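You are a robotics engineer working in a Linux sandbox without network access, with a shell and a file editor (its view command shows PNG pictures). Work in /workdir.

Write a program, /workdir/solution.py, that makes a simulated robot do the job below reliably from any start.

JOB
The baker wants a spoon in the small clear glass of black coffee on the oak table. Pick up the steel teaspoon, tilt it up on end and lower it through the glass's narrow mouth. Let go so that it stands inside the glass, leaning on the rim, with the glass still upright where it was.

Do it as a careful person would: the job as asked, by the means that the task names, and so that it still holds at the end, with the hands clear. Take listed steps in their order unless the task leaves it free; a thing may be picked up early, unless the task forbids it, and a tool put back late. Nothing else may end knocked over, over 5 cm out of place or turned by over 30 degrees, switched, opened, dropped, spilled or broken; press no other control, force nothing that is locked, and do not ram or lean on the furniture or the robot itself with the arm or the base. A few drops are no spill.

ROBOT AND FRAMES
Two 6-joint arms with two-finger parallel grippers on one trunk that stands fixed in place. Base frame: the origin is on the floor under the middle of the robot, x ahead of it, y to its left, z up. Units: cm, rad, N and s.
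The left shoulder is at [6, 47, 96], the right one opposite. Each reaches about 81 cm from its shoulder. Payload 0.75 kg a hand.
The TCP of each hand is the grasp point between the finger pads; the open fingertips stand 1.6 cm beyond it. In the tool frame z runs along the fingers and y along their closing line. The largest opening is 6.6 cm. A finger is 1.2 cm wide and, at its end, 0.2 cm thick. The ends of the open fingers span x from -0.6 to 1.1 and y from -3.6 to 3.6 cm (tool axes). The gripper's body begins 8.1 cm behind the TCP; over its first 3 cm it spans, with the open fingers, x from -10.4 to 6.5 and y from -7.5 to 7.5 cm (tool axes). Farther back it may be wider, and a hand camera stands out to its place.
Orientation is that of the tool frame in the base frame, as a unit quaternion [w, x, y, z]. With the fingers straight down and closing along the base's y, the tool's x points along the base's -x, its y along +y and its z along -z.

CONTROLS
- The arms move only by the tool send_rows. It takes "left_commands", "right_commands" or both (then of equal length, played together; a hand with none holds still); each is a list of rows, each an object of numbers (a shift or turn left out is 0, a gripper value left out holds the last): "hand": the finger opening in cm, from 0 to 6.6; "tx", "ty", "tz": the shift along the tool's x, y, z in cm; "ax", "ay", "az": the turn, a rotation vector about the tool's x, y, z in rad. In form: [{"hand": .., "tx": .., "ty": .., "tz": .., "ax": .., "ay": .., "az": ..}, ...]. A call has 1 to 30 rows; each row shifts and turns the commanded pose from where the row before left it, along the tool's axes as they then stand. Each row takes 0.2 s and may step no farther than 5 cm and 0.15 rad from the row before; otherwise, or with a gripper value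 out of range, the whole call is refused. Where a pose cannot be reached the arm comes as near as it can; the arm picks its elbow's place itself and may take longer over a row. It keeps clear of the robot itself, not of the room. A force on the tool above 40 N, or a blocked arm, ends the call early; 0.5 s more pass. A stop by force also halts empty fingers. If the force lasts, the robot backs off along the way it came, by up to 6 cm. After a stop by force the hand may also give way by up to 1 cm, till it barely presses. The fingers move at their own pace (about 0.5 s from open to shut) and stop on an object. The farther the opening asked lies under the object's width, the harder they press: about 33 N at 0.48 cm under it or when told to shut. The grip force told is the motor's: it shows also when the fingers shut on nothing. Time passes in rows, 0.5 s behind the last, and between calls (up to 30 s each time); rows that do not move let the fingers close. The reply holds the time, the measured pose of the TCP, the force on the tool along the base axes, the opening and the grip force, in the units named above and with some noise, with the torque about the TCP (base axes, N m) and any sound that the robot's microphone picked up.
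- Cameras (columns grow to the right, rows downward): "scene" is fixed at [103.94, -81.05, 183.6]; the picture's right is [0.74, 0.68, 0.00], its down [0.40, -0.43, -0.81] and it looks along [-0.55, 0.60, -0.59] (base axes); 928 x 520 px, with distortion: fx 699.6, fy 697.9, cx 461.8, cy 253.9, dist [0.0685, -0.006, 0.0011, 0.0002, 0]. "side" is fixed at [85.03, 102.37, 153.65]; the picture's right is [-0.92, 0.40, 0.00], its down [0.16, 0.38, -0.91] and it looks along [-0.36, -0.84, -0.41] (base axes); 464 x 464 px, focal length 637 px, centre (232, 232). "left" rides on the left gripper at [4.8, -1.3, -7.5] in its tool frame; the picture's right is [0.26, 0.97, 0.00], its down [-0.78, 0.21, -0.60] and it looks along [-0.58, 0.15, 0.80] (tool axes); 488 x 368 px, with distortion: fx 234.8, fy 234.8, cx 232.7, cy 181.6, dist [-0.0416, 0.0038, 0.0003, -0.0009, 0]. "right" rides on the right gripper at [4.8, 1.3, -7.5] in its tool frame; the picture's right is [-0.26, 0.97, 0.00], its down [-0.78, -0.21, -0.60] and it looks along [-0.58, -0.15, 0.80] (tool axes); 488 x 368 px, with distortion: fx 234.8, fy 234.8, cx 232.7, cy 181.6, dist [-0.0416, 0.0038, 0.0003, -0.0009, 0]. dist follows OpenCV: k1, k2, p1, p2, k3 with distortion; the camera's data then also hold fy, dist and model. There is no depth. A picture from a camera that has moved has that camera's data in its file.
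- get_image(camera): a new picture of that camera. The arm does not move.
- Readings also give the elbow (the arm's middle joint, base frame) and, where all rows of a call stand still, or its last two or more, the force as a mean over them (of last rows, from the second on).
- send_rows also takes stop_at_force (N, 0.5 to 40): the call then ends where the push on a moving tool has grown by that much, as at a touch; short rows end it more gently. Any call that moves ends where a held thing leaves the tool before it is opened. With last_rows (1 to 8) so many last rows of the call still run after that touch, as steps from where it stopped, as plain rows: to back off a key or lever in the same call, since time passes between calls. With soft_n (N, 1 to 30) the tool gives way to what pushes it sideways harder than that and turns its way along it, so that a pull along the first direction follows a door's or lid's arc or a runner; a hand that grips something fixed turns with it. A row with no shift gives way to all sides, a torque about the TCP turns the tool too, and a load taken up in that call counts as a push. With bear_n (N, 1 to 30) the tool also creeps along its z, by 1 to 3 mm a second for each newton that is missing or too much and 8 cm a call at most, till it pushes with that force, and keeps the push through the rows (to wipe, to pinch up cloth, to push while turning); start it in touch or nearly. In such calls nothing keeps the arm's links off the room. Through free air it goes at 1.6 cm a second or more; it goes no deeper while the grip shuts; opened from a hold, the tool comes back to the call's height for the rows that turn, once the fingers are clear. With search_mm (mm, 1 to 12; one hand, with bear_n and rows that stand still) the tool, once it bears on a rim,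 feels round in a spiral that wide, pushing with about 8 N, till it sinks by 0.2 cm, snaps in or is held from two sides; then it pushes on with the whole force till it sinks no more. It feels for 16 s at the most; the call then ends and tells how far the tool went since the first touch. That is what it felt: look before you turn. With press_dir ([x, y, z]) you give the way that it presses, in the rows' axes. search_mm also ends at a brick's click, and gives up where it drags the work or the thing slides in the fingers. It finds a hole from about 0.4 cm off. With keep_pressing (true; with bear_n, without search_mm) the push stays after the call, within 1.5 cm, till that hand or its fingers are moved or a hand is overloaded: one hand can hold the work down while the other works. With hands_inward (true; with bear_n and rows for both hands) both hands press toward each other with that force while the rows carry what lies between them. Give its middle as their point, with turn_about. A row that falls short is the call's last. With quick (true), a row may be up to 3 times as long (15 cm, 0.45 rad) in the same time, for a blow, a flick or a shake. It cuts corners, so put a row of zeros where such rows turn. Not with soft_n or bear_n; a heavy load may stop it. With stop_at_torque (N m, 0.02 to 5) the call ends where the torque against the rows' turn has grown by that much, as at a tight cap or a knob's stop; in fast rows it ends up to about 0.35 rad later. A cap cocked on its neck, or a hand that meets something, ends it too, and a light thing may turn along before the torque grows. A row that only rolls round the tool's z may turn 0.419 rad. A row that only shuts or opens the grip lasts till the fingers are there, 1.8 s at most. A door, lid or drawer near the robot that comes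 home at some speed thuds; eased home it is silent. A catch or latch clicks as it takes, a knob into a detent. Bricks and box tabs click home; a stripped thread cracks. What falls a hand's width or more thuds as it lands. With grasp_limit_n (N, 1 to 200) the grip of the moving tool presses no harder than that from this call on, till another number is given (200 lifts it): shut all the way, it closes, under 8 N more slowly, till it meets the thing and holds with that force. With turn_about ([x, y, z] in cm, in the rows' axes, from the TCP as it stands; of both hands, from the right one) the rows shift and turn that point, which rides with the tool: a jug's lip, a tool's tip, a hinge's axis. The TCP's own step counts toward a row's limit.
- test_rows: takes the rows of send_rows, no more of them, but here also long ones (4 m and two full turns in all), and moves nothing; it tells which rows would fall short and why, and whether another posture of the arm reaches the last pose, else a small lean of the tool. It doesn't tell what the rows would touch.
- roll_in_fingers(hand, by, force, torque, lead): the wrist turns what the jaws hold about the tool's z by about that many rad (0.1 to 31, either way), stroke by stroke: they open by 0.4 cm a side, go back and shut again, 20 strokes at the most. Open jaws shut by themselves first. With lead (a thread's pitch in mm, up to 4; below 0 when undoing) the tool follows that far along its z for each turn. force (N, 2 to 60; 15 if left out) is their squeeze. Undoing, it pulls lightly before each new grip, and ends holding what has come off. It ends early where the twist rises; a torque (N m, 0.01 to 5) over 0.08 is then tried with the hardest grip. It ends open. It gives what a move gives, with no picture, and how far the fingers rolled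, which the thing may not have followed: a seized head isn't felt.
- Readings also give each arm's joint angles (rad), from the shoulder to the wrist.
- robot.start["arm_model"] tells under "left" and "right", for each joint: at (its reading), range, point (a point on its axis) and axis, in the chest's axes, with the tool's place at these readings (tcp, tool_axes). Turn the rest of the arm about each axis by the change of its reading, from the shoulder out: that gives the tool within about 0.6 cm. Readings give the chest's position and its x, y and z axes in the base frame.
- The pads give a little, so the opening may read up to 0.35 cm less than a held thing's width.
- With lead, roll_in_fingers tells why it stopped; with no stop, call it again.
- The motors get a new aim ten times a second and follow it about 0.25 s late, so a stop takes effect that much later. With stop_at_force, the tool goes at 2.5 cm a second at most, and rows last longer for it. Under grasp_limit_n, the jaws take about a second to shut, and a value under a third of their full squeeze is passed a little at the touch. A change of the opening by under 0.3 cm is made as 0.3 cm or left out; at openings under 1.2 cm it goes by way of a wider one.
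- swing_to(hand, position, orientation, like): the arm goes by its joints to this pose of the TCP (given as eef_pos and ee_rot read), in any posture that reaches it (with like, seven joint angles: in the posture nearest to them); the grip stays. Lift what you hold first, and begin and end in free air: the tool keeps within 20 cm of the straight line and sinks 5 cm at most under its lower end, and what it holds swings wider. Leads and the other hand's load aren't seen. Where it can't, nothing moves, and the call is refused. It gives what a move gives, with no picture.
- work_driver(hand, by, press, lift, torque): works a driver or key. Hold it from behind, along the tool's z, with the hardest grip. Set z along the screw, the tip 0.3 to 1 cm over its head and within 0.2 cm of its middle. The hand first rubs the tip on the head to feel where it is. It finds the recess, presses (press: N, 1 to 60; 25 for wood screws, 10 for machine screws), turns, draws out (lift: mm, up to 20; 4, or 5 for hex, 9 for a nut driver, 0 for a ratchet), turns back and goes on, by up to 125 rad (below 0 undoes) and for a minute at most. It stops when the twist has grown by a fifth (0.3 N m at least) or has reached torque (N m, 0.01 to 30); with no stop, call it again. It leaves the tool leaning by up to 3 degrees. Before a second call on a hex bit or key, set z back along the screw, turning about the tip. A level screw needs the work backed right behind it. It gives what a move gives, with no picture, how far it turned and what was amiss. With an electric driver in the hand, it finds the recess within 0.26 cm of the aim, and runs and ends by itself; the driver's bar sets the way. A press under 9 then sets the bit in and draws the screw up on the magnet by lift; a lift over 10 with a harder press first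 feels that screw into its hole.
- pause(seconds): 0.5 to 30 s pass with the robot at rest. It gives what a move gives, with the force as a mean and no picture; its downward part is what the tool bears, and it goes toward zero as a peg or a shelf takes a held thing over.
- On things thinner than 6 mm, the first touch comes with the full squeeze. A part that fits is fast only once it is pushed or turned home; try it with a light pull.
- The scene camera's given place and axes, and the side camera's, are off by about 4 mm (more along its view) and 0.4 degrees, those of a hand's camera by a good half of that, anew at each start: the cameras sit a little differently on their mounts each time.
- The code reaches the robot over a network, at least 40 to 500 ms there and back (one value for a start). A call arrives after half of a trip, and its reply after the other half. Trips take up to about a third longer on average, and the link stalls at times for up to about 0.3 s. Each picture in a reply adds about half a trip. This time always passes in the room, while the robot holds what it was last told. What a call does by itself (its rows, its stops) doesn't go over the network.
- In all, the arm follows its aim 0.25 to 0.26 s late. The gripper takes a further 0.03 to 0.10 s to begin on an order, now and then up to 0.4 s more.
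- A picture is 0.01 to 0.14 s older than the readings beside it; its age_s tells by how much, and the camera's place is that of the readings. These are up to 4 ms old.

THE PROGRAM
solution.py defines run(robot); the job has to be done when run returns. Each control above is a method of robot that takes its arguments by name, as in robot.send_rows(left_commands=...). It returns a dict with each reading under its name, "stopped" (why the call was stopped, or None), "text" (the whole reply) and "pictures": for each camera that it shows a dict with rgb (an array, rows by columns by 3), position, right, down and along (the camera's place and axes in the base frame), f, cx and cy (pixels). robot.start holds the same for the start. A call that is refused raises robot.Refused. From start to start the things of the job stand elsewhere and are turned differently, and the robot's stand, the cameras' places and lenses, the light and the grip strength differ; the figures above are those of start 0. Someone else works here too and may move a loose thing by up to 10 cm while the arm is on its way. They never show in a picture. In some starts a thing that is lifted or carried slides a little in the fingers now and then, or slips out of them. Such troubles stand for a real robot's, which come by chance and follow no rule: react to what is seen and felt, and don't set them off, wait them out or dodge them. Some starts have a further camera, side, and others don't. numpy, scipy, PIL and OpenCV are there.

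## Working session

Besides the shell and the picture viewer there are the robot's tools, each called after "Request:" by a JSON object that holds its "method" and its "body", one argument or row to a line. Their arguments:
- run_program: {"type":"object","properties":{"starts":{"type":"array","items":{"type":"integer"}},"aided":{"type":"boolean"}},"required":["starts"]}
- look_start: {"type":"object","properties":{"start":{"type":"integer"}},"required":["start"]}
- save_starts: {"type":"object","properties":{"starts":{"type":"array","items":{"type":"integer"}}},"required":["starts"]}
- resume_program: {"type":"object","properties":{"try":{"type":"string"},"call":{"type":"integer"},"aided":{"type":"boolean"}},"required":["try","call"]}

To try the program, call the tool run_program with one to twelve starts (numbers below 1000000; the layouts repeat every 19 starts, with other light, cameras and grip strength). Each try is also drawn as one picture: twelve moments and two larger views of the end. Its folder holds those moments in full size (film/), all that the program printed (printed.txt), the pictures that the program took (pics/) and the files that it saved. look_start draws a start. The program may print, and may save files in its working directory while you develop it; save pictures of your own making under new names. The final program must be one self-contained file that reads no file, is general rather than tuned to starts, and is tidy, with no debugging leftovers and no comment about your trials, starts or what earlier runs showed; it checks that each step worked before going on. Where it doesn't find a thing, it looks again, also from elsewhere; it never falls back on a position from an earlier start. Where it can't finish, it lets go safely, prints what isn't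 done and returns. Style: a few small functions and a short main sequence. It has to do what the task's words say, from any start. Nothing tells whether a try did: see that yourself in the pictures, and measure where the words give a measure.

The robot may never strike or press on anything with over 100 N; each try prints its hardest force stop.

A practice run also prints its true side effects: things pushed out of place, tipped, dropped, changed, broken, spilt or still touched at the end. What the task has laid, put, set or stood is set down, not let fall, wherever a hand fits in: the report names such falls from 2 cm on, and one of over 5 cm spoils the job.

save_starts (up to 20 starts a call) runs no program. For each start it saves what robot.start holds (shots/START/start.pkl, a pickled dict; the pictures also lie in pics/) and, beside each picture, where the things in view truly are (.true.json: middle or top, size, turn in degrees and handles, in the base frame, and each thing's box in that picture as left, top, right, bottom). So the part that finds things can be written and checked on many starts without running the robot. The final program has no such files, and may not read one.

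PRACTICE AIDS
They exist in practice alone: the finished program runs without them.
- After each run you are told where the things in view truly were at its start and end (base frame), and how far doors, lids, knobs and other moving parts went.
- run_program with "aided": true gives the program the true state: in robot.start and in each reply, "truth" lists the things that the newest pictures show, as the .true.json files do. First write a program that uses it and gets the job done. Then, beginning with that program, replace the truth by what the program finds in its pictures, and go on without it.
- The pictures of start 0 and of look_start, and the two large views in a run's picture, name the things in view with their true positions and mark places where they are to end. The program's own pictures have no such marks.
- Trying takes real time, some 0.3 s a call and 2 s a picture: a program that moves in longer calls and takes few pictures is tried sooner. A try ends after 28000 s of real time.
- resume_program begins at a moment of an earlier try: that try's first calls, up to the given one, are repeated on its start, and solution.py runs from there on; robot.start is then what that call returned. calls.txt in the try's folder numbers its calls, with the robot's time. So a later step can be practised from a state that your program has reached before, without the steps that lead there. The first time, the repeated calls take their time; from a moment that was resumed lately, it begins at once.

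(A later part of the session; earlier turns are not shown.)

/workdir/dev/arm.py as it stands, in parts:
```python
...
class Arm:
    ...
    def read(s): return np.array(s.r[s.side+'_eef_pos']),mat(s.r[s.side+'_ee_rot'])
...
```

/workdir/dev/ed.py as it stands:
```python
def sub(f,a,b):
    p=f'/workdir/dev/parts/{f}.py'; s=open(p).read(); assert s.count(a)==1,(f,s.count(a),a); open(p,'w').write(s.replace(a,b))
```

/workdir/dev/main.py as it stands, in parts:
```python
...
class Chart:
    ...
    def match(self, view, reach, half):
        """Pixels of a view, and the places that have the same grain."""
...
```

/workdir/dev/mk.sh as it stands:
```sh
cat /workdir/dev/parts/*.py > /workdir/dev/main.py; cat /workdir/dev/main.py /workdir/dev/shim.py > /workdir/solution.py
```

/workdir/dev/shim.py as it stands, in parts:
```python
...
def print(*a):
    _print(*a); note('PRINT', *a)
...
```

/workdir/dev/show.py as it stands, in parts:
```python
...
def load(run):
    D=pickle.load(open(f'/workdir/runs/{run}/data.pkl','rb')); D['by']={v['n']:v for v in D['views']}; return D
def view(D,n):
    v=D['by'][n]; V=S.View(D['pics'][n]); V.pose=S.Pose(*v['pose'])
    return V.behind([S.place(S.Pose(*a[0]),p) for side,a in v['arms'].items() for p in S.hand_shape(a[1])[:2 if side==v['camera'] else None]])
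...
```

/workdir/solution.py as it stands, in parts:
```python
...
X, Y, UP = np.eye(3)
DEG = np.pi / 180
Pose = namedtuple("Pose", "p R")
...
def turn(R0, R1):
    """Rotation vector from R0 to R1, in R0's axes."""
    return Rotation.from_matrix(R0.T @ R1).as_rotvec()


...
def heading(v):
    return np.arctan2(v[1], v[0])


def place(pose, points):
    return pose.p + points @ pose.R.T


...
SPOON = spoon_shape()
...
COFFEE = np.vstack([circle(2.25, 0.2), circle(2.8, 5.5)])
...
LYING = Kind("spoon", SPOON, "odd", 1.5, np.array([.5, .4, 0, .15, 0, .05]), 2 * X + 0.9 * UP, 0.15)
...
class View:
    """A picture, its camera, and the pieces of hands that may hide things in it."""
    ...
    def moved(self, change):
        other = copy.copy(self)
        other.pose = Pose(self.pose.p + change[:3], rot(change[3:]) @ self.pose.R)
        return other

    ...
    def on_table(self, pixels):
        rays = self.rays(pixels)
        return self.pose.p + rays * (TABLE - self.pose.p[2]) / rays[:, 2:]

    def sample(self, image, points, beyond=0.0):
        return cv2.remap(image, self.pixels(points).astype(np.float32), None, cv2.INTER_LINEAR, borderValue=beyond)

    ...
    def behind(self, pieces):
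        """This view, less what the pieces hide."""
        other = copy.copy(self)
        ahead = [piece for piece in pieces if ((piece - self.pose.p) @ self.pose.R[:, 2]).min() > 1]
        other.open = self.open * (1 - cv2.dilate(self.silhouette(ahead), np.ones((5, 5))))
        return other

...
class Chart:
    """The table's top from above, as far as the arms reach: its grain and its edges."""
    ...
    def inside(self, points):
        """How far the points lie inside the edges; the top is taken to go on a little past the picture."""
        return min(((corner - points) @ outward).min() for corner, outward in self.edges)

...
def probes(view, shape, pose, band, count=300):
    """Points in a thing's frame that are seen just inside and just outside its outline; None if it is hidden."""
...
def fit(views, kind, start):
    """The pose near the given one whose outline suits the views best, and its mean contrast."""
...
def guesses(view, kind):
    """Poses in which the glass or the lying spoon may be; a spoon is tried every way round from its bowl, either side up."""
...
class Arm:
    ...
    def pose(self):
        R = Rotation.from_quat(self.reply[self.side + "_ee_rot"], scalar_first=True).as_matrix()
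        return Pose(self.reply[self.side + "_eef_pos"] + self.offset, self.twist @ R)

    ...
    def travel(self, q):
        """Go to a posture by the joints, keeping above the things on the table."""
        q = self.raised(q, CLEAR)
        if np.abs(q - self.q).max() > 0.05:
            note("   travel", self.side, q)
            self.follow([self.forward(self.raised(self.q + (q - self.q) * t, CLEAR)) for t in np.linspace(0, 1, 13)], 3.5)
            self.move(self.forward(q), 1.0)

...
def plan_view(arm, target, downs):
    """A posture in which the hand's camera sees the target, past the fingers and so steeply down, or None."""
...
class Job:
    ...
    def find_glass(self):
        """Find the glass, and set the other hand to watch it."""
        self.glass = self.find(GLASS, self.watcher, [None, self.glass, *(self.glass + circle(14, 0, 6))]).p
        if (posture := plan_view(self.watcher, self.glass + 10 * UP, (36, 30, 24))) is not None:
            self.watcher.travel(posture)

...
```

View /tmp/a.png

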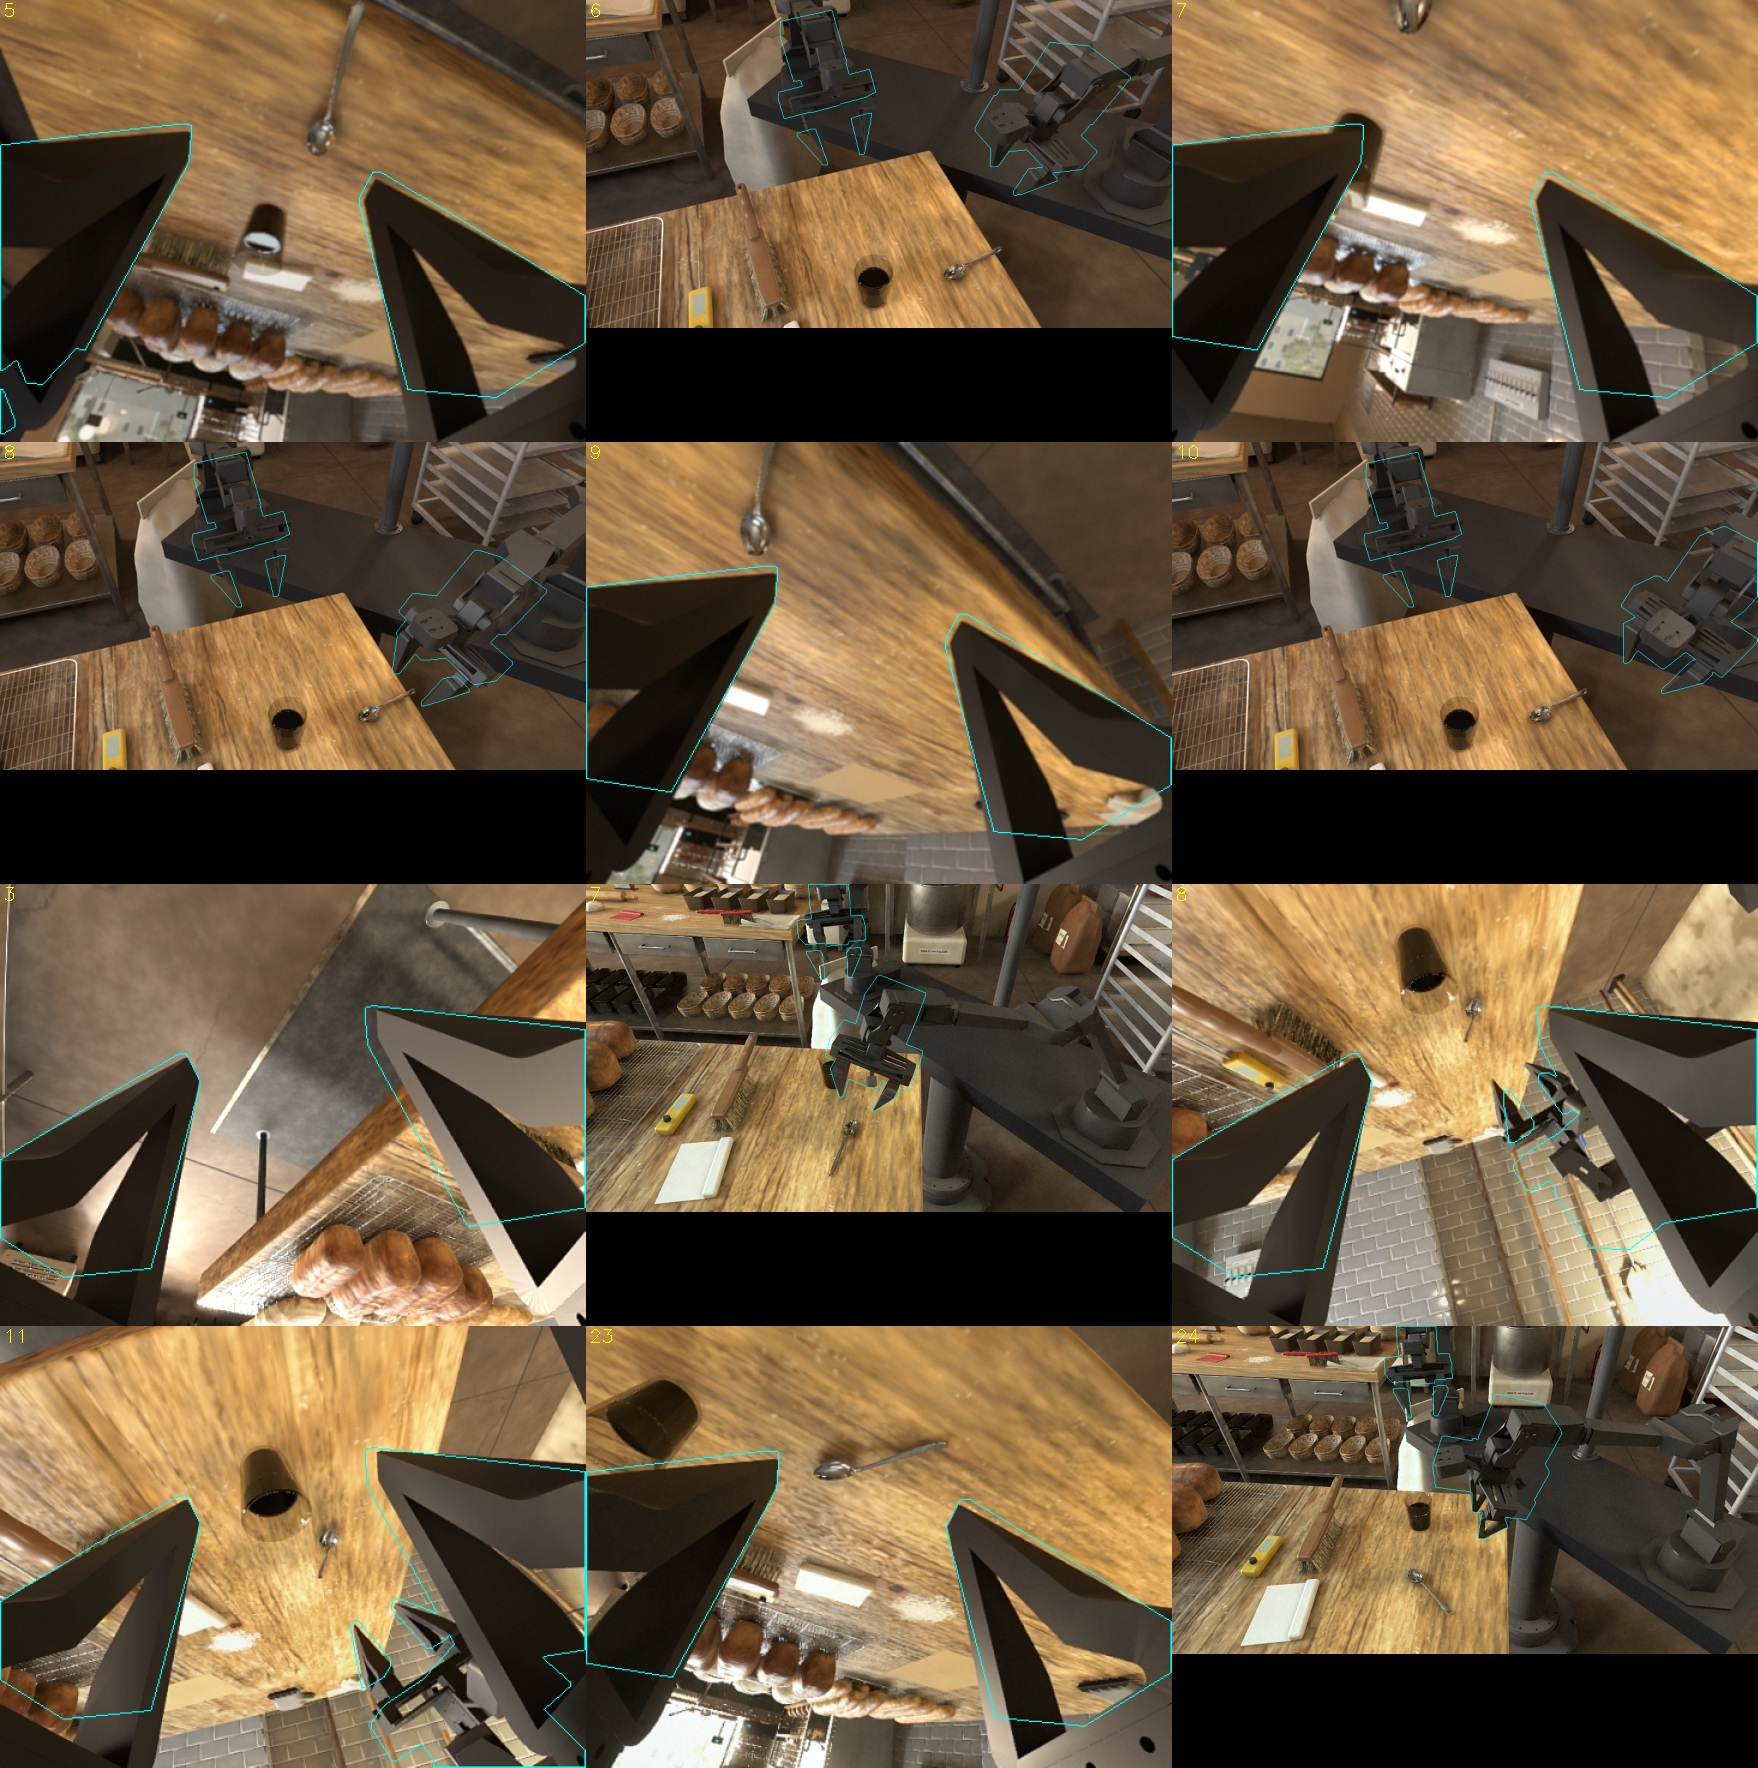

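```bash
cd /workdir; sed -n 145,200p runs/015_start31/log.txt | grep -E "view|find|track|tie" | head -24
cat > dev/t18.py <<'E'
import glob,re,os,numpy as np
rows=[]
for f in sorted(glob.glob('/workdir/runs/01*/log.txt')):
    L=open(f).read().split('\n'); first={}
    for i,l in enumerate(L):
        if l.startswith('   tie '):
            m=re.match(r' +view (\w+) (\d+)',L[i+1]); nxt=L[i+2].strip()[:12]
            if 'failed' in l: rows.append((0,0,0,0,f.split('/')[3],m[1],m[2],nxt)); continue
            v=[float(x) for x in re.findall(r'-?\d+\.?\d*',l)]
            rows.append((v[0],v[1],np.linalg.norm(v[2:5]),np.linalg.norm(v[5:8]),f.split('/')[3],m[1],m[2],nxt))
print(len(rows), 'failed', sum(r[0]==0 for r in rows))
for r in sorted(rows):
    if 0<r[0]<150 or r[2]>2: print('%d %.2f shift %.1f turn %.1f'%r[:4],*r[4:])
import collections; print(collections.Counter((r[5],r[7][:8]) for r in rows if r[0]==0))
E
python dev/t18.py
```

```text
find spoon [59.98 17.12 90.03] -88.96 0.96 0.27 22
   view scene 37
   tie 80 0.39 [-0.11  0.14  0.33] [-1.58 -0.6  -0.3 ]
   view right 38
  track glass [0. 0. 0.] [0. 0. 0.] 0.0
   tie 82 0.24 [-0.02 -0.08 -0.1 ] [ 0.12 -0.07  0.05]
   view right 39
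   view scene 40
find glass [ 57.57 -21.45  90.  ] 0.0 1.0 0.1 5
   tie 899 0.17 [ 0.11 -0.18 -0.19] [1.28 0.24 0.03]
   view right 41
   view scene 42
find glass [50. -1. 90.] 0.0 1.0 0.49 11
   tie 590 0.22 [ 0.27  0.16 -0.04] [-0.45  0.32 -0.56]
   view left 43
   view scene 44
find spoon [ 76.99 -18.72  90.08] 18.76 0.87 0.27 18
   tie 959 0.22 [-0.13 -0.05 -0.05] [-0.57  2.15 -1.31]
   view left 45
   view scene 46
find glass [50.06 -0.81 90.  ] 0.0 1.0 0.6 11
   tie 1086 0.18 [-0.04 -0.03 -0.21] [0.15 0.54 0.16]
997 failed 35
12 0.48 shift 8.5 turn 5.8 013_start24 right 3 view scene 4
13 0.45 shift 9.0 turn 14.2 010_start17 left 32 view scene 3
15 0.92 shift 27.5 turn 45.0 010_start10 left 39 view scene 4
16 0.55 shift 30.6 turn 42.3 010_start17 left 35 view scene 3
18 0.62 shift 9.2 turn 12.5 010_start18 left 43 view scene 4
27 0.52 shift 2.2 turn 1.5 015_start27 right 3 view scene 4
31 1.22 shift 4.1 turn 2.4 010_start8 right 3 view scene 4
33 0.75 shift 6.2 turn 7.3 013_start23 left 37 view scene 3
33 1.00 shift 11.8 turn 13.3 010_start11 left 20 view scene 2
33 1.03 shift 4.4 turn 4.3 010_start8 left 30 view scene 3
34 0.45 shift 1.0 turn 1.8 010_start10 left 36 TRUTH teaspo
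34 1.39 shift 4.8 turn 3.1 013_start8 right 3 view scene 4
34 1.39 shift 4.8 turn 3.1 014_start8 right 3 view scene 4
39 0.24 shift 0.5 turn 2.2 013_start24 left 27 TRUTH teaspo
39 0.36 shift 3.4 turn 5.3 013_start21 left 47 TRUTH teaspo
40 0.21 shift 0.3 turn 2.0 015_start33 left 27 view scene 2
40 1.41 shift 14.1 turn 13.6 010_start13 left 60 TRUTH teaspo
41 0.16 shift 0.5 turn 2.4 015_start30 left 17 TRUTH teaspo
42 1.54 shift 8.5 turn 6.2 010_start13 left 66 TRUTH teaspo
44 0.83 shift 9.7 turn 12.6 015_start32 left 39 view scene 4
48 1.48 shift 16.3 turn 16.4 015_start28 left 17 view scene 1
49 1.32 shift 15.2 turn 10.4 015_start29 right 3 view scene 4
53 0.43 shift 5.9 turn 5.8 010_start0 left 77 TRUTH teaspo
53 1.86 shift 9.5 turn 5.9 010_start13 left 69 TRUTH teaspo
54 0.25 shift 1.4 turn 1.0 010_start10 left 30 view scene 3
55 1.67 shift 8.8 turn 11.6 013_start13 left 37 view scene 3
58 0.29 shift 1.8 turn 3.0 015_start36 right 3 view scene 4
58 1.08 shift 12.8 turn 12.7 010_start13 left 63 TRUTH teaspo
62 0.35 shift 2.9 turn 3.3 010_start10 left 27 view scene 2
62 1.85 shift 11.3 turn 15.2 010_start13 left 57 view scene 5
65 0.48 shift 0.4 turn 1.1 010_start17 left 29 TRUTH teaspo
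71 0.22 shift 0.5 turn 1.3 015_start36 left 12 track spoon 
75 0.31 shift 0.3 turn 1.8 013_start17 left 12 track spoon 
75 0.38 shift 3.3 turn 3.2 015_start31 right 3 view scene 4
77 0.18 shift 0.1 turn 0.3 010_start0 left 83 view scene 8
77 0.78 shift 0.3 turn 0.6 010_start11 left 23 TRUTH teaspo
78 0.24 shift 0.8 turn 0.9 015_start26 left 17 TRUTH teaspo
80 0.25 shift 0.3 turn 0.4 010_start0 left 86 view scene 8
80 0.39 shift 0.4 turn 1.7 015_start31 right 38 track glass 
82 0.24 shift 0.1 turn 0.1 015_start31 right 39 view scene 4
83 0.32 shift 0.7 turn 1.5 013_start13 left 22 track spoon 
83 0.71 shift 0.4 turn 1.9 010_start8 left 27 view scene 2
85 0.22 shift 0.5 turn 1.2 015_start36 left 22 track spoon 
89 0.27 shift 0.2 turn 1.3 010_start17 left 12 track spoon 
91 0.35 shift 0.9 turn 1.1 010_start11 left 17 TRUTH teaspo
91 0.80 shift 0.4 turn 0.3 010_start17 left 38 TRUTH teaspo
93 0.15 shift 0.1 turn 0.3 013_start22 left 12 track spoon 
93 0.35 shift 0.4 turn 1.6 014_start8 left 27 view scene 2
97 0.25 shift 0.2 turn 0.1 015_start30 left 12 track spoon 
97 0.65 shift 1.7 turn 3.6 015_start29 left 29 view scene 3
102 0.13 shift 0.2 turn 0.1 013_start2 left 22 track spoon 
104 0.24 shift 0.3 turn 1.4 015_start31 right 50 track glass 
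104 0.42 shift 3.0 turn 1.5 015_start31 right 51 view scene 5
106 0.27 shift 1.1 turn 7.2 010_start0 left 80 TRUTH teaspo
106 1.14 shift 7.3 turn 5.6 015_start37 right 11 track glass 
107 0.26 shift 0.7 turn 2.7 015_start28 right 3 view scene 4
108 0.15 shift 0.2 turn 2.0 010_start10 left 12 track spoon 
110 0.15 shift 0.2 turn 0.4 010_start15 left 12 track spoon 
111 0.77 shift 0.8 turn 2.4 010_start8 left 33 view scene 3
114 0.90 shift 1.1 turn 1.0 010_start17 left 41 view scene 4
115 0.24 shift 0.1 turn 0.6 013_start17 left 22 track spoon 
117 0.14 shift 0.1 turn 0.6 015_start26 left 12 track spoon 
120 0.23 shift 0.5 turn 1.2 015_start27 left 41 view scene 4
121 0.56 shift 0.4 turn 2.1 010_start8 left 36 TRUTH teaspo
122 0.18 shift 0.8 turn 1.0 015_start33 left 9 track spoon 
122 1.70 shift 6.5 turn 4.5 015_start37 right 13 view scene 1
125 0.16 shift 0.2 turn 0.4 015_start34 left 12 track spoon 
125 0.30 shift 1.0 turn 1.6 015_start35 right 75 track glass 
127 0.11 shift 0.1 turn 0.3 013_start25 left 12 track spoon 
128 0.23 shift 0.3 turn 0.2 010_start11 left 12 track spoon 
128 0.28 shift 0.1 turn 0.7 013_start13 left 12 track spoon 
128 0.30 shift 0.5 turn 0.6 013_start13 left 32 track spoon 
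133 0.24 shift 0.3 turn 0.4 013_start8 left 46 track spoon 
134 0.73 shift 1.1 turn 0.9 013_start17 left 37 view scene 3
138 0.14 shift 0.1 turn 0.3 013_start2 left 12 track spoon 
140 0.29 shift 0.1 turn 0.7 015_start32 left 12 track spoon 
142 0.13 shift 0.1 turn 0.8 013_start21 left 12 track spoon 
147 0.14 shift 0.2 turn 0.4 013_start25 left 22 track spoon 
181 1.42 shift 4.9 turn 3.1 015_start37 right 8 track glass 
711 0.51 shift 2.6 turn 0.8 015_start37 left 5 view scene 6
811 0.19 shift 2.0 turn 1.0 015_start30 right 8 track glass 
829 0.23 shift 2.1 turn 3.3 013_start25 right 8 track glass 
839 0.19 shift 3.1 turn 2.0 015_start31 right 11 view scene 1
928 0.19 shift 4.1 turn 1.5 015_start31 right 8 track glass 
934 0.19 shift 4.1 turn 1.5 015_start31 right 9 view scene 1
1011 0.17 shift 3.1 turn 1.8 015_start31 right 53 view scene 5
Counter({('right', 'view sce'): 21, ('left', 'view sce'): 9, ('left', 'TRUTH te'): 5})
```

```bash
cd /workdir; grep -E "view|find|track|tie" runs/015_start37/log.txt | head -50; python dev/show.py 3 1.2 015_start37 3 4 5 8 11 13
```

```text
   tie failed 25 0
   view right 3
   view scene 4
find glass [61.83  9.37 90.  ] 0.0 1.0 0.55 5
   tie 711 0.51 [-0.2   2.49  0.66] [ 0.8   0.2  -0.06]
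   view left 5
   view scene 6
find spoon [53.8  16.51 90.  ] 50.81 0.99 0.27 18
   view scene 7
   tie 181 1.42 [-1.6   4.51  0.88] [-2.04 -2.36  0.06]
   view right 8
  track glass [-0.    0.01  0.  ] [0. 0. 0.] 0.27
   tie 495 0.27 [-0.13 -0.21 -0.4 ] [-0.43 -0.55  0.22]
   view left 9
  track spoon [-0.23 -0.19 -0.  ] [ 4.02 -0.   -0.27] 0.53
   view scene 10
   tie 106 1.14 [-0.64  7.08  1.75] [-3.57  0.34 -4.33]
   view right 11
  track glass [0. 0. 0.] [0. 0. 0.] 0.27
   tie 239 0.18 [-0.03 -0.06 -0.19] [ 0.38  0.05 -0.15]
   view left 12
  track spoon [-0.24  0.06  0.  ] [11.37 -0.    1.4 ] 0.47
   tie 122 1.7 [-0.9   6.25  1.42] [-4.23 -0.87 -1.4 ]
   view right 13
   view scene 14
find glass [60.83  4.51 90.  ] 0.0 1.0 0.15 11
   tie 928 0.49 [0.   1.71 0.59] [2.82 0.84 0.78]
   view right 15
   view scene 16
find glass [61.83  9.39 90.  ] 0.0 1.0 0.39 13
   tie 705 0.56 [0.04 0.25 0.63] [0.19 0.58 0.2 ]
   view left 17
   view scene 18
find spoon [53.24 17.3  90.03] 23.42 0.96 0.27 16
   view scene 19
   tie 918 0.52 [ 0.04 -0.32  0.26] [ 0.16 -0.21 -0.14]
   view right 20
  track glass [-0.02 -0.01  0.  ] [0. 0. 0.] 0.53
   tie 945 0.24 [ 0.04 -0.39  0.05] [-0.03 -0.1   0.25]
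   view left 21
  track spoon [-0.17 -0.07 -0.  ] [ 4.58 -0.    0.64] 0.42
   view scene 22
   tie 777 0.38 [-0.08 -0.05  0.16] [ 0.03 -0.04 -0.05]
   view right 23
  track glass [-0.02  0.01  0.  ] [0. 0. 0.] 0.51
   tie 176 0.3 [ 0.04  0.19 -0.39] [ 0.06  0.18 -0.27]
   view left 24
  track spoon [0.53 0.24 0.  ] [-5.59  0.    0.11] 0.37
   tie 954 0.43 [-0.01 -0.02  0.07] [ 0.1  -0.2   0.01]
   view right 25
```

View /tmp/a.png

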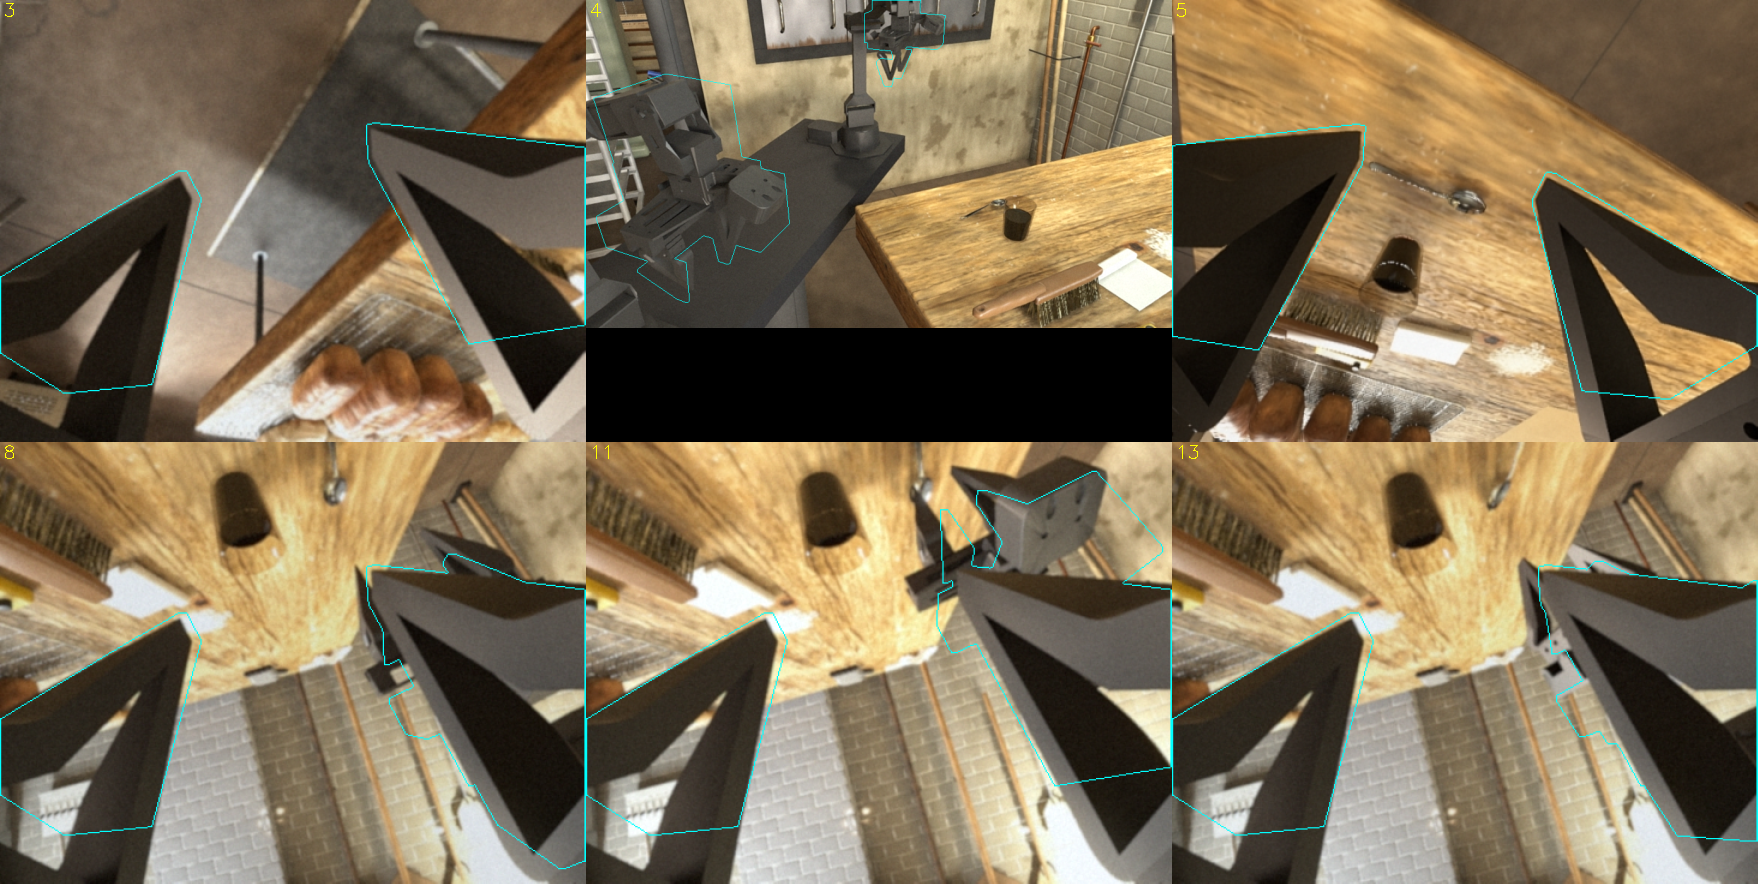

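```bash
cd /workdir; cat > dev/t19.py <<'E'
import sys,types,pickle,os,glob,re,time; sys.path[:0]=['/workdir','/workdir/dev']
import solution as S
from solution import *
import show
def tie(self,view,stages):
    def misfit(c):
        return np.r_[(view.moved(c).on_table(pixels) - places)[:, :2].ravel() / 0.1, c[:3] / 2, c[3:] / 0.2]
    change = np.zeros(6)
    for reach, half in stages:
        pixels, places = self.match(view.moved(change), reach, half)
        if len(pixels) < 12: return 0,9,change
        for loss in ("soft_l1", "cauchy"):
            change = least_squares(misfit, change, loss=loss).x
    return len(pixels),np.median(np.abs(misfit(change))),change
ST=[((25,14),(7,12),(3,10),(3,10)),((40,14),(7,12),(3,10),(3,10)),((40,14),(12,12),(4,10),(3,10))]
rng=np.random.default_rng(int(sys.argv[1])); ok=np.zeros(len(ST)); tt=np.zeros(len(ST)); N=0
for run in sorted(os.path.basename(p) for p in glob.glob('/workdir/runs/01[35]*'))[int(sys.argv[1])::2]:
    D=show.load(run); chart=Chart(View(D['pics'][0]))
    n=[v['n'] for v in D['views'] if v['camera']=='right'][-1]
    ref=Pose(*D['by'][n]['pose'])
    for k in range(3):
        V=View(D['pics'][n])
        if k: V=V.moved(np.r_[rng.normal(size=3)*(1.2,1.2,.4),rng.normal(size=3)*2.5*DEG])
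        out=[]; N+=1
        for i,st in enumerate(ST):
            t0=time.time(); c,m,ch=tie(chart,V,st); tt[i]+=time.time()-t0; e=np.linalg.norm(V.moved(ch).pose.p-ref.p); ok[i]+=e<.5; out.append('%4d %.2f e %.1f'%(c,m,e))
        if any(float(o.split()[-1])>=.5 for o in out): print(run,k,'%.1f %.1f'%(np.linalg.norm(V.pose.p-ref.p),np.linalg.norm(turn(V.pose.R,ref.R))/DEG),out)
print(N,ok,tt/N)
E
python dev/t19.py 0 > /tmp/o0 & python dev/t19.py 1 > /tmp/o1; wait; cat /tmp/o0 /tmp/o1
```

```text
013_start13 1 2.1 5.9 [' 202 1.32 e 4.9', '1309 0.38 e 0.0', '1310 0.38 e 0.0']
015_start28 1 1.9 7.1 ['  40 1.45 e 5.9', ' 634 0.20 e 0.0', ' 634 0.20 e 0.0']
015_start30 1 2.6 4.8 [' 176 1.34 e 4.6', ' 706 0.19 e 0.0', ' 710 0.19 e 0.0']
015_start32 1 2.5 5.0 [' 139 1.04 e 4.0', ' 707 0.20 e 0.0', ' 707 0.20 e 0.0']
015_start36 1 3.0 3.7 ['  53 1.58 e 14.9', ' 501 0.18 e 0.1', ' 500 0.18 e 0.1']
36 [31. 36. 36.] [1.   1.08 1.12]
013_start12 1 1.8 5.3 [' 160 1.77 e 7.0', ' 677 0.13 e 0.2', ' 677 0.14 e 0.1']
013_start8 1 1.7 3.3 [' 238 1.90 e 5.5', '1095 0.14 e 0.0', '1095 0.14 e 0.0']
015_start35 1 2.3 9.5 [' 176 0.20 e 0.5', ' 178 0.18 e 0.4', ' 176 0.22 e 0.5']
015_start35 2 2.1 1.3 [' 177 0.18 e 0.4', ' 177 0.17 e 0.4', ' 177 0.21 e 0.5']
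015_start37 0 1.7 2.9 ['  96 1.43 e 4.8', ' 910 0.39 e 0.0', ' 914 0.39 e 0.0']
015_start37 1 1.6 5.9 ['  41 1.96 e 3.2', '  67 1.26 e 7.2', '  73 1.37 e 7.1']
36 [32. 35. 33.] [0.88 0.96 0.99]
```

```bash
cd /workdir; python - <<'E'
import sys; sys.path.insert(0,'dev')
from ed import sub
sub('2_seeing','((25, 14), (7, 12), (3, 10), (3, 10))','((40, 14), (7, 12), (3, 10), (3, 10))')
sub('2_seeing','''        plausible = np.linalg.norm(change[:3]) < 4 and np.linalg.norm(change[3:]) < 12 * DEG
        return view.moved(change) if plausible and len(pixels) >= 30 and np.median(np.abs(misfit(change))) < 0.6 else None
''','''        # The fewer the matches, the smaller the shift that they can vouch for.
        plausible = len(pixels) > 30 + 50 * np.linalg.norm(change[:3]) and np.linalg.norm(change[3:]) < 15 * DEG
        return view.moved(change) if plausible and np.median(np.abs(misfit(change))) < 0.75 else None
''')
sub('5_job','''        if (posture := plan_view(self.watcher, self.glass + 10 * UP, (36, 30, 24))) is not None:
            self.watcher.travel(posture)
''','''        posture = plan_view(self.watcher, self.glass + 10 * UP, (36, 30, 24))
        self.watcher.travel(self.watcher.home if posture is None else posture)
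''')
sub('5_job','''            self.watcher.travel(self.watcher.home)

''','''            self.find_glass()

''')
E
sh dev/mk.sh
cat > dev/t20.py <<'E'
import sys,types,pickle,os,glob,re; sys.path[:0]=['/workdir','/workdir/dev']
from solution import *
import show
def events(first):
    for run in sorted(os.path.basename(p) for p in glob.glob('/workdir/runs/0*') if os.path.exists(p+'/data.pkl') and int(os.path.basename(p)[:3])>=first):
        L=open(f'/workdir/runs/{run}/log.txt').read().split('\n'); ns=[]; D=None; k=0
        for l in L:
            m=re.match(r' +view (\w+) (\d+)',l)
            if m: ns.append(int(m[2]))
            if l.startswith('find spoon') and k<12:
                D=D or show.load(run); k+=1
                yield run,D,ns[-2:]
if __name__=='__main__':
  R=[]
  for i,(run,D,ns) in enumerate(events(9)):
    if i%2!=int(sys.argv[1]): continue
    rec=D['by'][ns[-1]]; g=rec['glass']; T=rec['truth']
    V=[show.view(D,n).behind([g+COFFEE]) for n in ns]; chart=Chart(View(D['pics'][0]))
    true=np.r_[np.array(T['teaspoon']['centre'][:2])+g[:2]-T['coffee glass']['centre'][:2],90]
    sh=np.array([[6,47,96],[6,-47,96]])
    for st in [p for v in V for p in guesses(v,LYING) if chart.inside(p.p)>-10 and np.linalg.norm(p.p-sh,axis=1).min()<82]:
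        p,sc=fit(V,LYING._replace(against=1),st)
        if sc>0.08:
            dy=abs((heading(p.R[:,0])/DEG-T['teaspoon']['yaw']+180)%360-180); pv=[]
            for v in V:
                sides=probes(v,SPOON,p,0.4)
                pv.append(sides and [dict(q=s,odd=v.sample(v.odd,place(p,s)[None])[0],rgb=v.sample(v.rgb,place(p,s)[None])[0],dist=np.linalg.norm(v.pose.p-p.p)) for s in sides])
            R.append(dict(run=run,ns=ns,p=p.p,R=p.R,tilt=T['teaspoon']['tilt'],d=np.linalg.norm((p.p-true)[:2]),dy=dy,sc=sc,pv=pv,inside=chart.inside(p.p)))
  pickle.dump(R,open(f'/tmp/Q{sys.argv[1]}.pkl','wb'))
E
python dev/t20.py 0 & python dev/t20.py 1; wait; ls -la /tmp/Q*
```

```text
-rw-r--r-- 1 agent agent 26353128 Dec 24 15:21 /tmp/Q0.pkl
-rw-r--r-- 1 agent agent 24898968 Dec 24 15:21 /tmp/Q1.pkl
```

```bash
cd /workdir; cat > /tmp/v.py <<'E'
import pickle,numpy as np,itertools,sys
np.set_printoptions(precision=2,suppress=True,linewidth=220)
R=pickle.load(open('/tmp/Q0.pkl','rb'))+pickle.load(open('/tmp/Q1.pkl','rb'))
ev={}
for r in R: ev.setdefault((r['run'],r['ns'][0]),[]).append(r)
def m(a): return a.mean() if len(a)>3 else np.nan
def parts(r,cuts,mode):
    out=[]
    for pv in r['pv']:
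        if not pv: continue
        i,o=pv; row=[]
        for a,b in cuts:
            mi=(i['q'][:,0]>a)&(i['q'][:,0]<b); mo=(o['q'][:,0]>a)&(o['q'][:,0]<b)
            l,rr=m(o['odd'][mo&(o['q'][:,1]>0)]),m(o['odd'][mo&(o['q'][:,1]<0)])
            out_={'mean':m(o['odd'][mo]),'max':np.fmax(l,rr),'1.5':1.5*m(o['odd'][mo]),'1.25':1.25*m(o['odd'][mo])}[mode]
            row.append(m(i['odd'][mi])-out_)
        out.append(row)
    return np.array(out) if out else np.zeros((1,len(cuts)))
def report(name,f,show=0):
    for r in R: r['x']=np.nan_to_num(f(r))
    T=np.array([max([r['x'] for r in e if r['d']<1.5 and r['dy']<15],default=-1) for e in ev.values()])
    F=np.array([max([r['x'] for r in e if r['d']>4],default=-1) for e in ev.values()]); k=T>-1
    print(f'{name:22s}',k.sum(),'of',len(k),'true',np.sort(T[k])[:7],'med %.2f'%np.median(T[k]),'false',np.sort(F)[-7:],'margin',np.sort((T-F)[k])[:5])
    if show:
        for r in sorted([r for r in R if r['d']>4],key=lambda r:-r['x'])[:show]: print('  F',r['run'],r['ns'],r['p'],'%.2f in %.1f'%(r['x'],r['inside']),[bool(p) for p in r['pv']],parts(r,[(2.6,9),(-3,2.6),(-9,-3)],'mean').ravel())
        ts=[max([r for r in e if r['d']<1.5 and r['dy']<15],key=lambda r:r['x']) for e,kk in zip(ev.values(),k) if kk]
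        for r in sorted(ts,key=lambda r:r['x'])[:show]: print('  T',r['run'],r['ns'],r['p'],'%.2f in %.1f'%(r['x'],r['inside']),[bool(p) for p in r['pv']],parts(r,[(2.6,9),(-3,2.6),(-9,-3)],'mean').ravel())
if __name__=='__main__':
  import warnings; warnings.simplefilter('ignore')
  print([k for k,e in ev.items() if not [r for r in e if r['d']<1.5 and r['dy']<15]])
  for mode in ('mean','1.25','1.5','max'):
    report('whole '+mode,lambda r:parts(r,[(-9,9)],mode).mean())
    report('min2 '+mode,lambda r:np.nanmean(parts(r,[(2.6,9),(-9,2.6)],mode),0).min())
    report('min3 '+mode,lambda r:np.nanmean(parts(r,[(2.6,9),(-2,2.6),(-9,-2)],mode),0).min())
    report('min2 short '+mode,lambda r:np.nanmean(parts(r,[(2.6,9),(-4,2.6)],mode),0).min())
    report('minview '+mode,lambda r:np.nanmin(parts(r,[(2.6,9),(-9,2.6)],mode)))
    report('sum/2 '+mode,lambda r:(np.nansum(parts(r,[(2.6,9),(-9,2.6)],mode),0)/2).min())
E
python /tmp/v.py
```

```text
[('010_start17', 15), ('015_start35', 21), ('015_start35', 27), ('015_start35', 31), ('015_start35', 29)]
whole mean             139 of 144 true [0.22 0.25 0.25 0.26 0.26 0.26 0.27] med 0.39 false [0.36 0.36 0.36 0.37 0.38 0.39 0.39] margin [-0.13 -0.1  -0.07 -0.04 -0.03]
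min2 mean              139 of 144 true [0.13 0.17 0.18 0.2  0.21 0.22 0.23] med 0.36 false [0.32 0.33 0.34 0.34 0.35 0.37 0.37] margin [-0.18 -0.17 -0.1  -0.09 -0.08]
min3 mean              139 of 144 true [0.07 0.11 0.12 0.12 0.15 0.16 0.16] med 0.33 false [0.28 0.3  0.31 0.33 0.34 0.34 0.37] margin [-0.23 -0.18 -0.16 -0.13 -0.11]
min2 short mean        139 of 144 true [0.16 0.18 0.18 0.19 0.19 0.2  0.21] med 0.35 false [0.32 0.33 0.33 0.34 0.37 0.37 0.39] margin [-0.16 -0.13 -0.12 -0.06 -0.05]
minview mean           139 of 144 true [0.08 0.08 0.1  0.1  0.11 0.11 0.12] med 0.32 false [0.33 0.34 0.34 0.35 0.37 0.37 0.37] margin [-0.24 -0.22 -0.19 -0.18 -0.18]
sum/2 mean             139 of 144 true [0.06 0.08 0.16 0.17 0.18 0.18 0.18] med 0.34 false [0.2  0.2  0.21 0.21 0.25 0.28 0.32] margin [-0.09 -0.03  0.01  0.01  0.01]
whole 1.25             139 of 144 true [0.16 0.18 0.18 0.19 0.2  0.2  0.21] med 0.35 false [0.29 0.29 0.29 0.3  0.31 0.31 0.31] margin [-0.06 -0.04 -0.03 -0.03 -0.01]
min2 1.25              139 of 144 true [0.05 0.09 0.11 0.12 0.13 0.15 0.18] med 0.31 false [0.21 0.21 0.21 0.22 0.23 0.23 0.24] margin [-0.11 -0.1  -0.06 -0.05 -0.01]
min3 1.25              139 of 144 true [-0.04 -0.01  0.02  0.02  0.06  0.07  0.1 ] med 0.28 false [0.18 0.18 0.19 0.2  0.21 0.22 0.24] margin [-0.19 -0.13 -0.13 -0.11 -0.11]
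min2 short 1.25        139 of 144 true [0.11 0.12 0.12 0.13 0.14 0.15 0.16] med 0.29 false [0.21 0.21 0.22 0.23 0.24 0.25 0.26] margin [-0.07 -0.04 -0.02 -0.01 -0.01]
minview 1.25           139 of 144 true [0.01 0.01 0.02 0.03 0.04 0.04 0.05] med 0.26 false [0.21 0.21 0.21 0.22 0.22 0.23 0.24] margin [-0.19 -0.17 -0.16 -0.11 -0.11]
sum/2 1.25             139 of 144 true [0.02 0.04 0.11 0.11 0.12 0.13 0.14] med 0.28 false [0.12 0.13 0.13 0.14 0.18 0.19 0.23] margin [-0.05 -0.03 -0.    0.01  0.02]
whole 1.5              139 of 144 true [0.09 0.11 0.11 0.13 0.13 0.13 0.15] med 0.29 false [0.25 0.25 0.26 0.26 0.27 0.27 0.27] margin [-0.04 -0.04 -0.04 -0.04 -0.04]
min2 1.5               139 of 144 true [-0.03  0.01  0.02  0.04  0.06  0.09  0.11] med 0.25 false [0.13 0.13 0.14 0.15 0.17 0.17 0.19] margin [-0.16 -0.11 -0.08 -0.06 -0.03]
min3 1.5               139 of 144 true [-0.18 -0.12 -0.09 -0.08 -0.03 -0.02  0.01] med 0.22 false [0.08 0.11 0.11 0.12 0.12 0.17 0.18] margin [-0.23 -0.21 -0.21 -0.14 -0.11]
min2 short 1.5         139 of 144 true [0.02 0.05 0.06 0.07 0.11 0.11 0.11] med 0.23 false [0.13 0.13 0.14 0.17 0.17 0.19 0.19] margin [-0.04 -0.03 -0.03 -0.02 -0.02]
minview 1.5            139 of 144 true [-0.09 -0.08 -0.07 -0.06 -0.05 -0.03 -0.02] med 0.20 false [0.12 0.12 0.13 0.13 0.15 0.17 0.19] margin [-0.18 -0.18 -0.16 -0.15 -0.14]
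sum/2 1.5              139 of 144 true [-0.02  0.    0.02  0.04  0.06  0.07  0.09] med 0.22 false [0.08 0.08 0.09 0.1  0.1  0.14 0.17] margin [-0.08 -0.06 -0.02 -0.01 -0.  ]
whole max              139 of 144 true [0.17 0.18 0.18 0.19 0.2  0.2  0.2 ] med 0.32 false [0.3  0.31 0.31 0.31 0.31 0.31 0.32] margin [-0.07 -0.07 -0.06 -0.05 -0.05]
min2 max               139 of 144 true [0.09 0.12 0.13 0.13 0.13 0.14 0.14] med 0.27 false [0.15 0.15 0.16 0.17 0.19 0.21 0.3 ] margin [-0.11 -0.02 -0.01 -0.    0.01]
min3 max               139 of 144 true [0.04 0.04 0.05 0.05 0.07 0.07 0.09] med 0.25 false [0.1  0.1  0.11 0.12 0.13 0.14 0.17] margin [-0.03 -0.03 -0.02 -0.02 -0.02]
min2 short max         139 of 144 true [0.04 0.08 0.11 0.11 0.13 0.13 0.13] med 0.25 false [0.16 0.17 0.17 0.18 0.18 0.22 0.3 ] margin [-0.11 -0.03 -0.01  0.01  0.02]
minview max            139 of 144 true [-0.02 -0.    0.01  0.01  0.02  0.02  0.02] med 0.20 false [0.13 0.13 0.15 0.15 0.17 0.19 0.3 ] margin [-0.11 -0.1  -0.09 -0.08 -0.08]
sum/2 max              139 of 144 true [0.05 0.06 0.09 0.13 0.13 0.13 0.13] med 0.25 false [0.11 0.11 0.12 0.13 0.15 0.16 0.21] margin [-0.06 -0.01 -0.    0.03  0.05]
```

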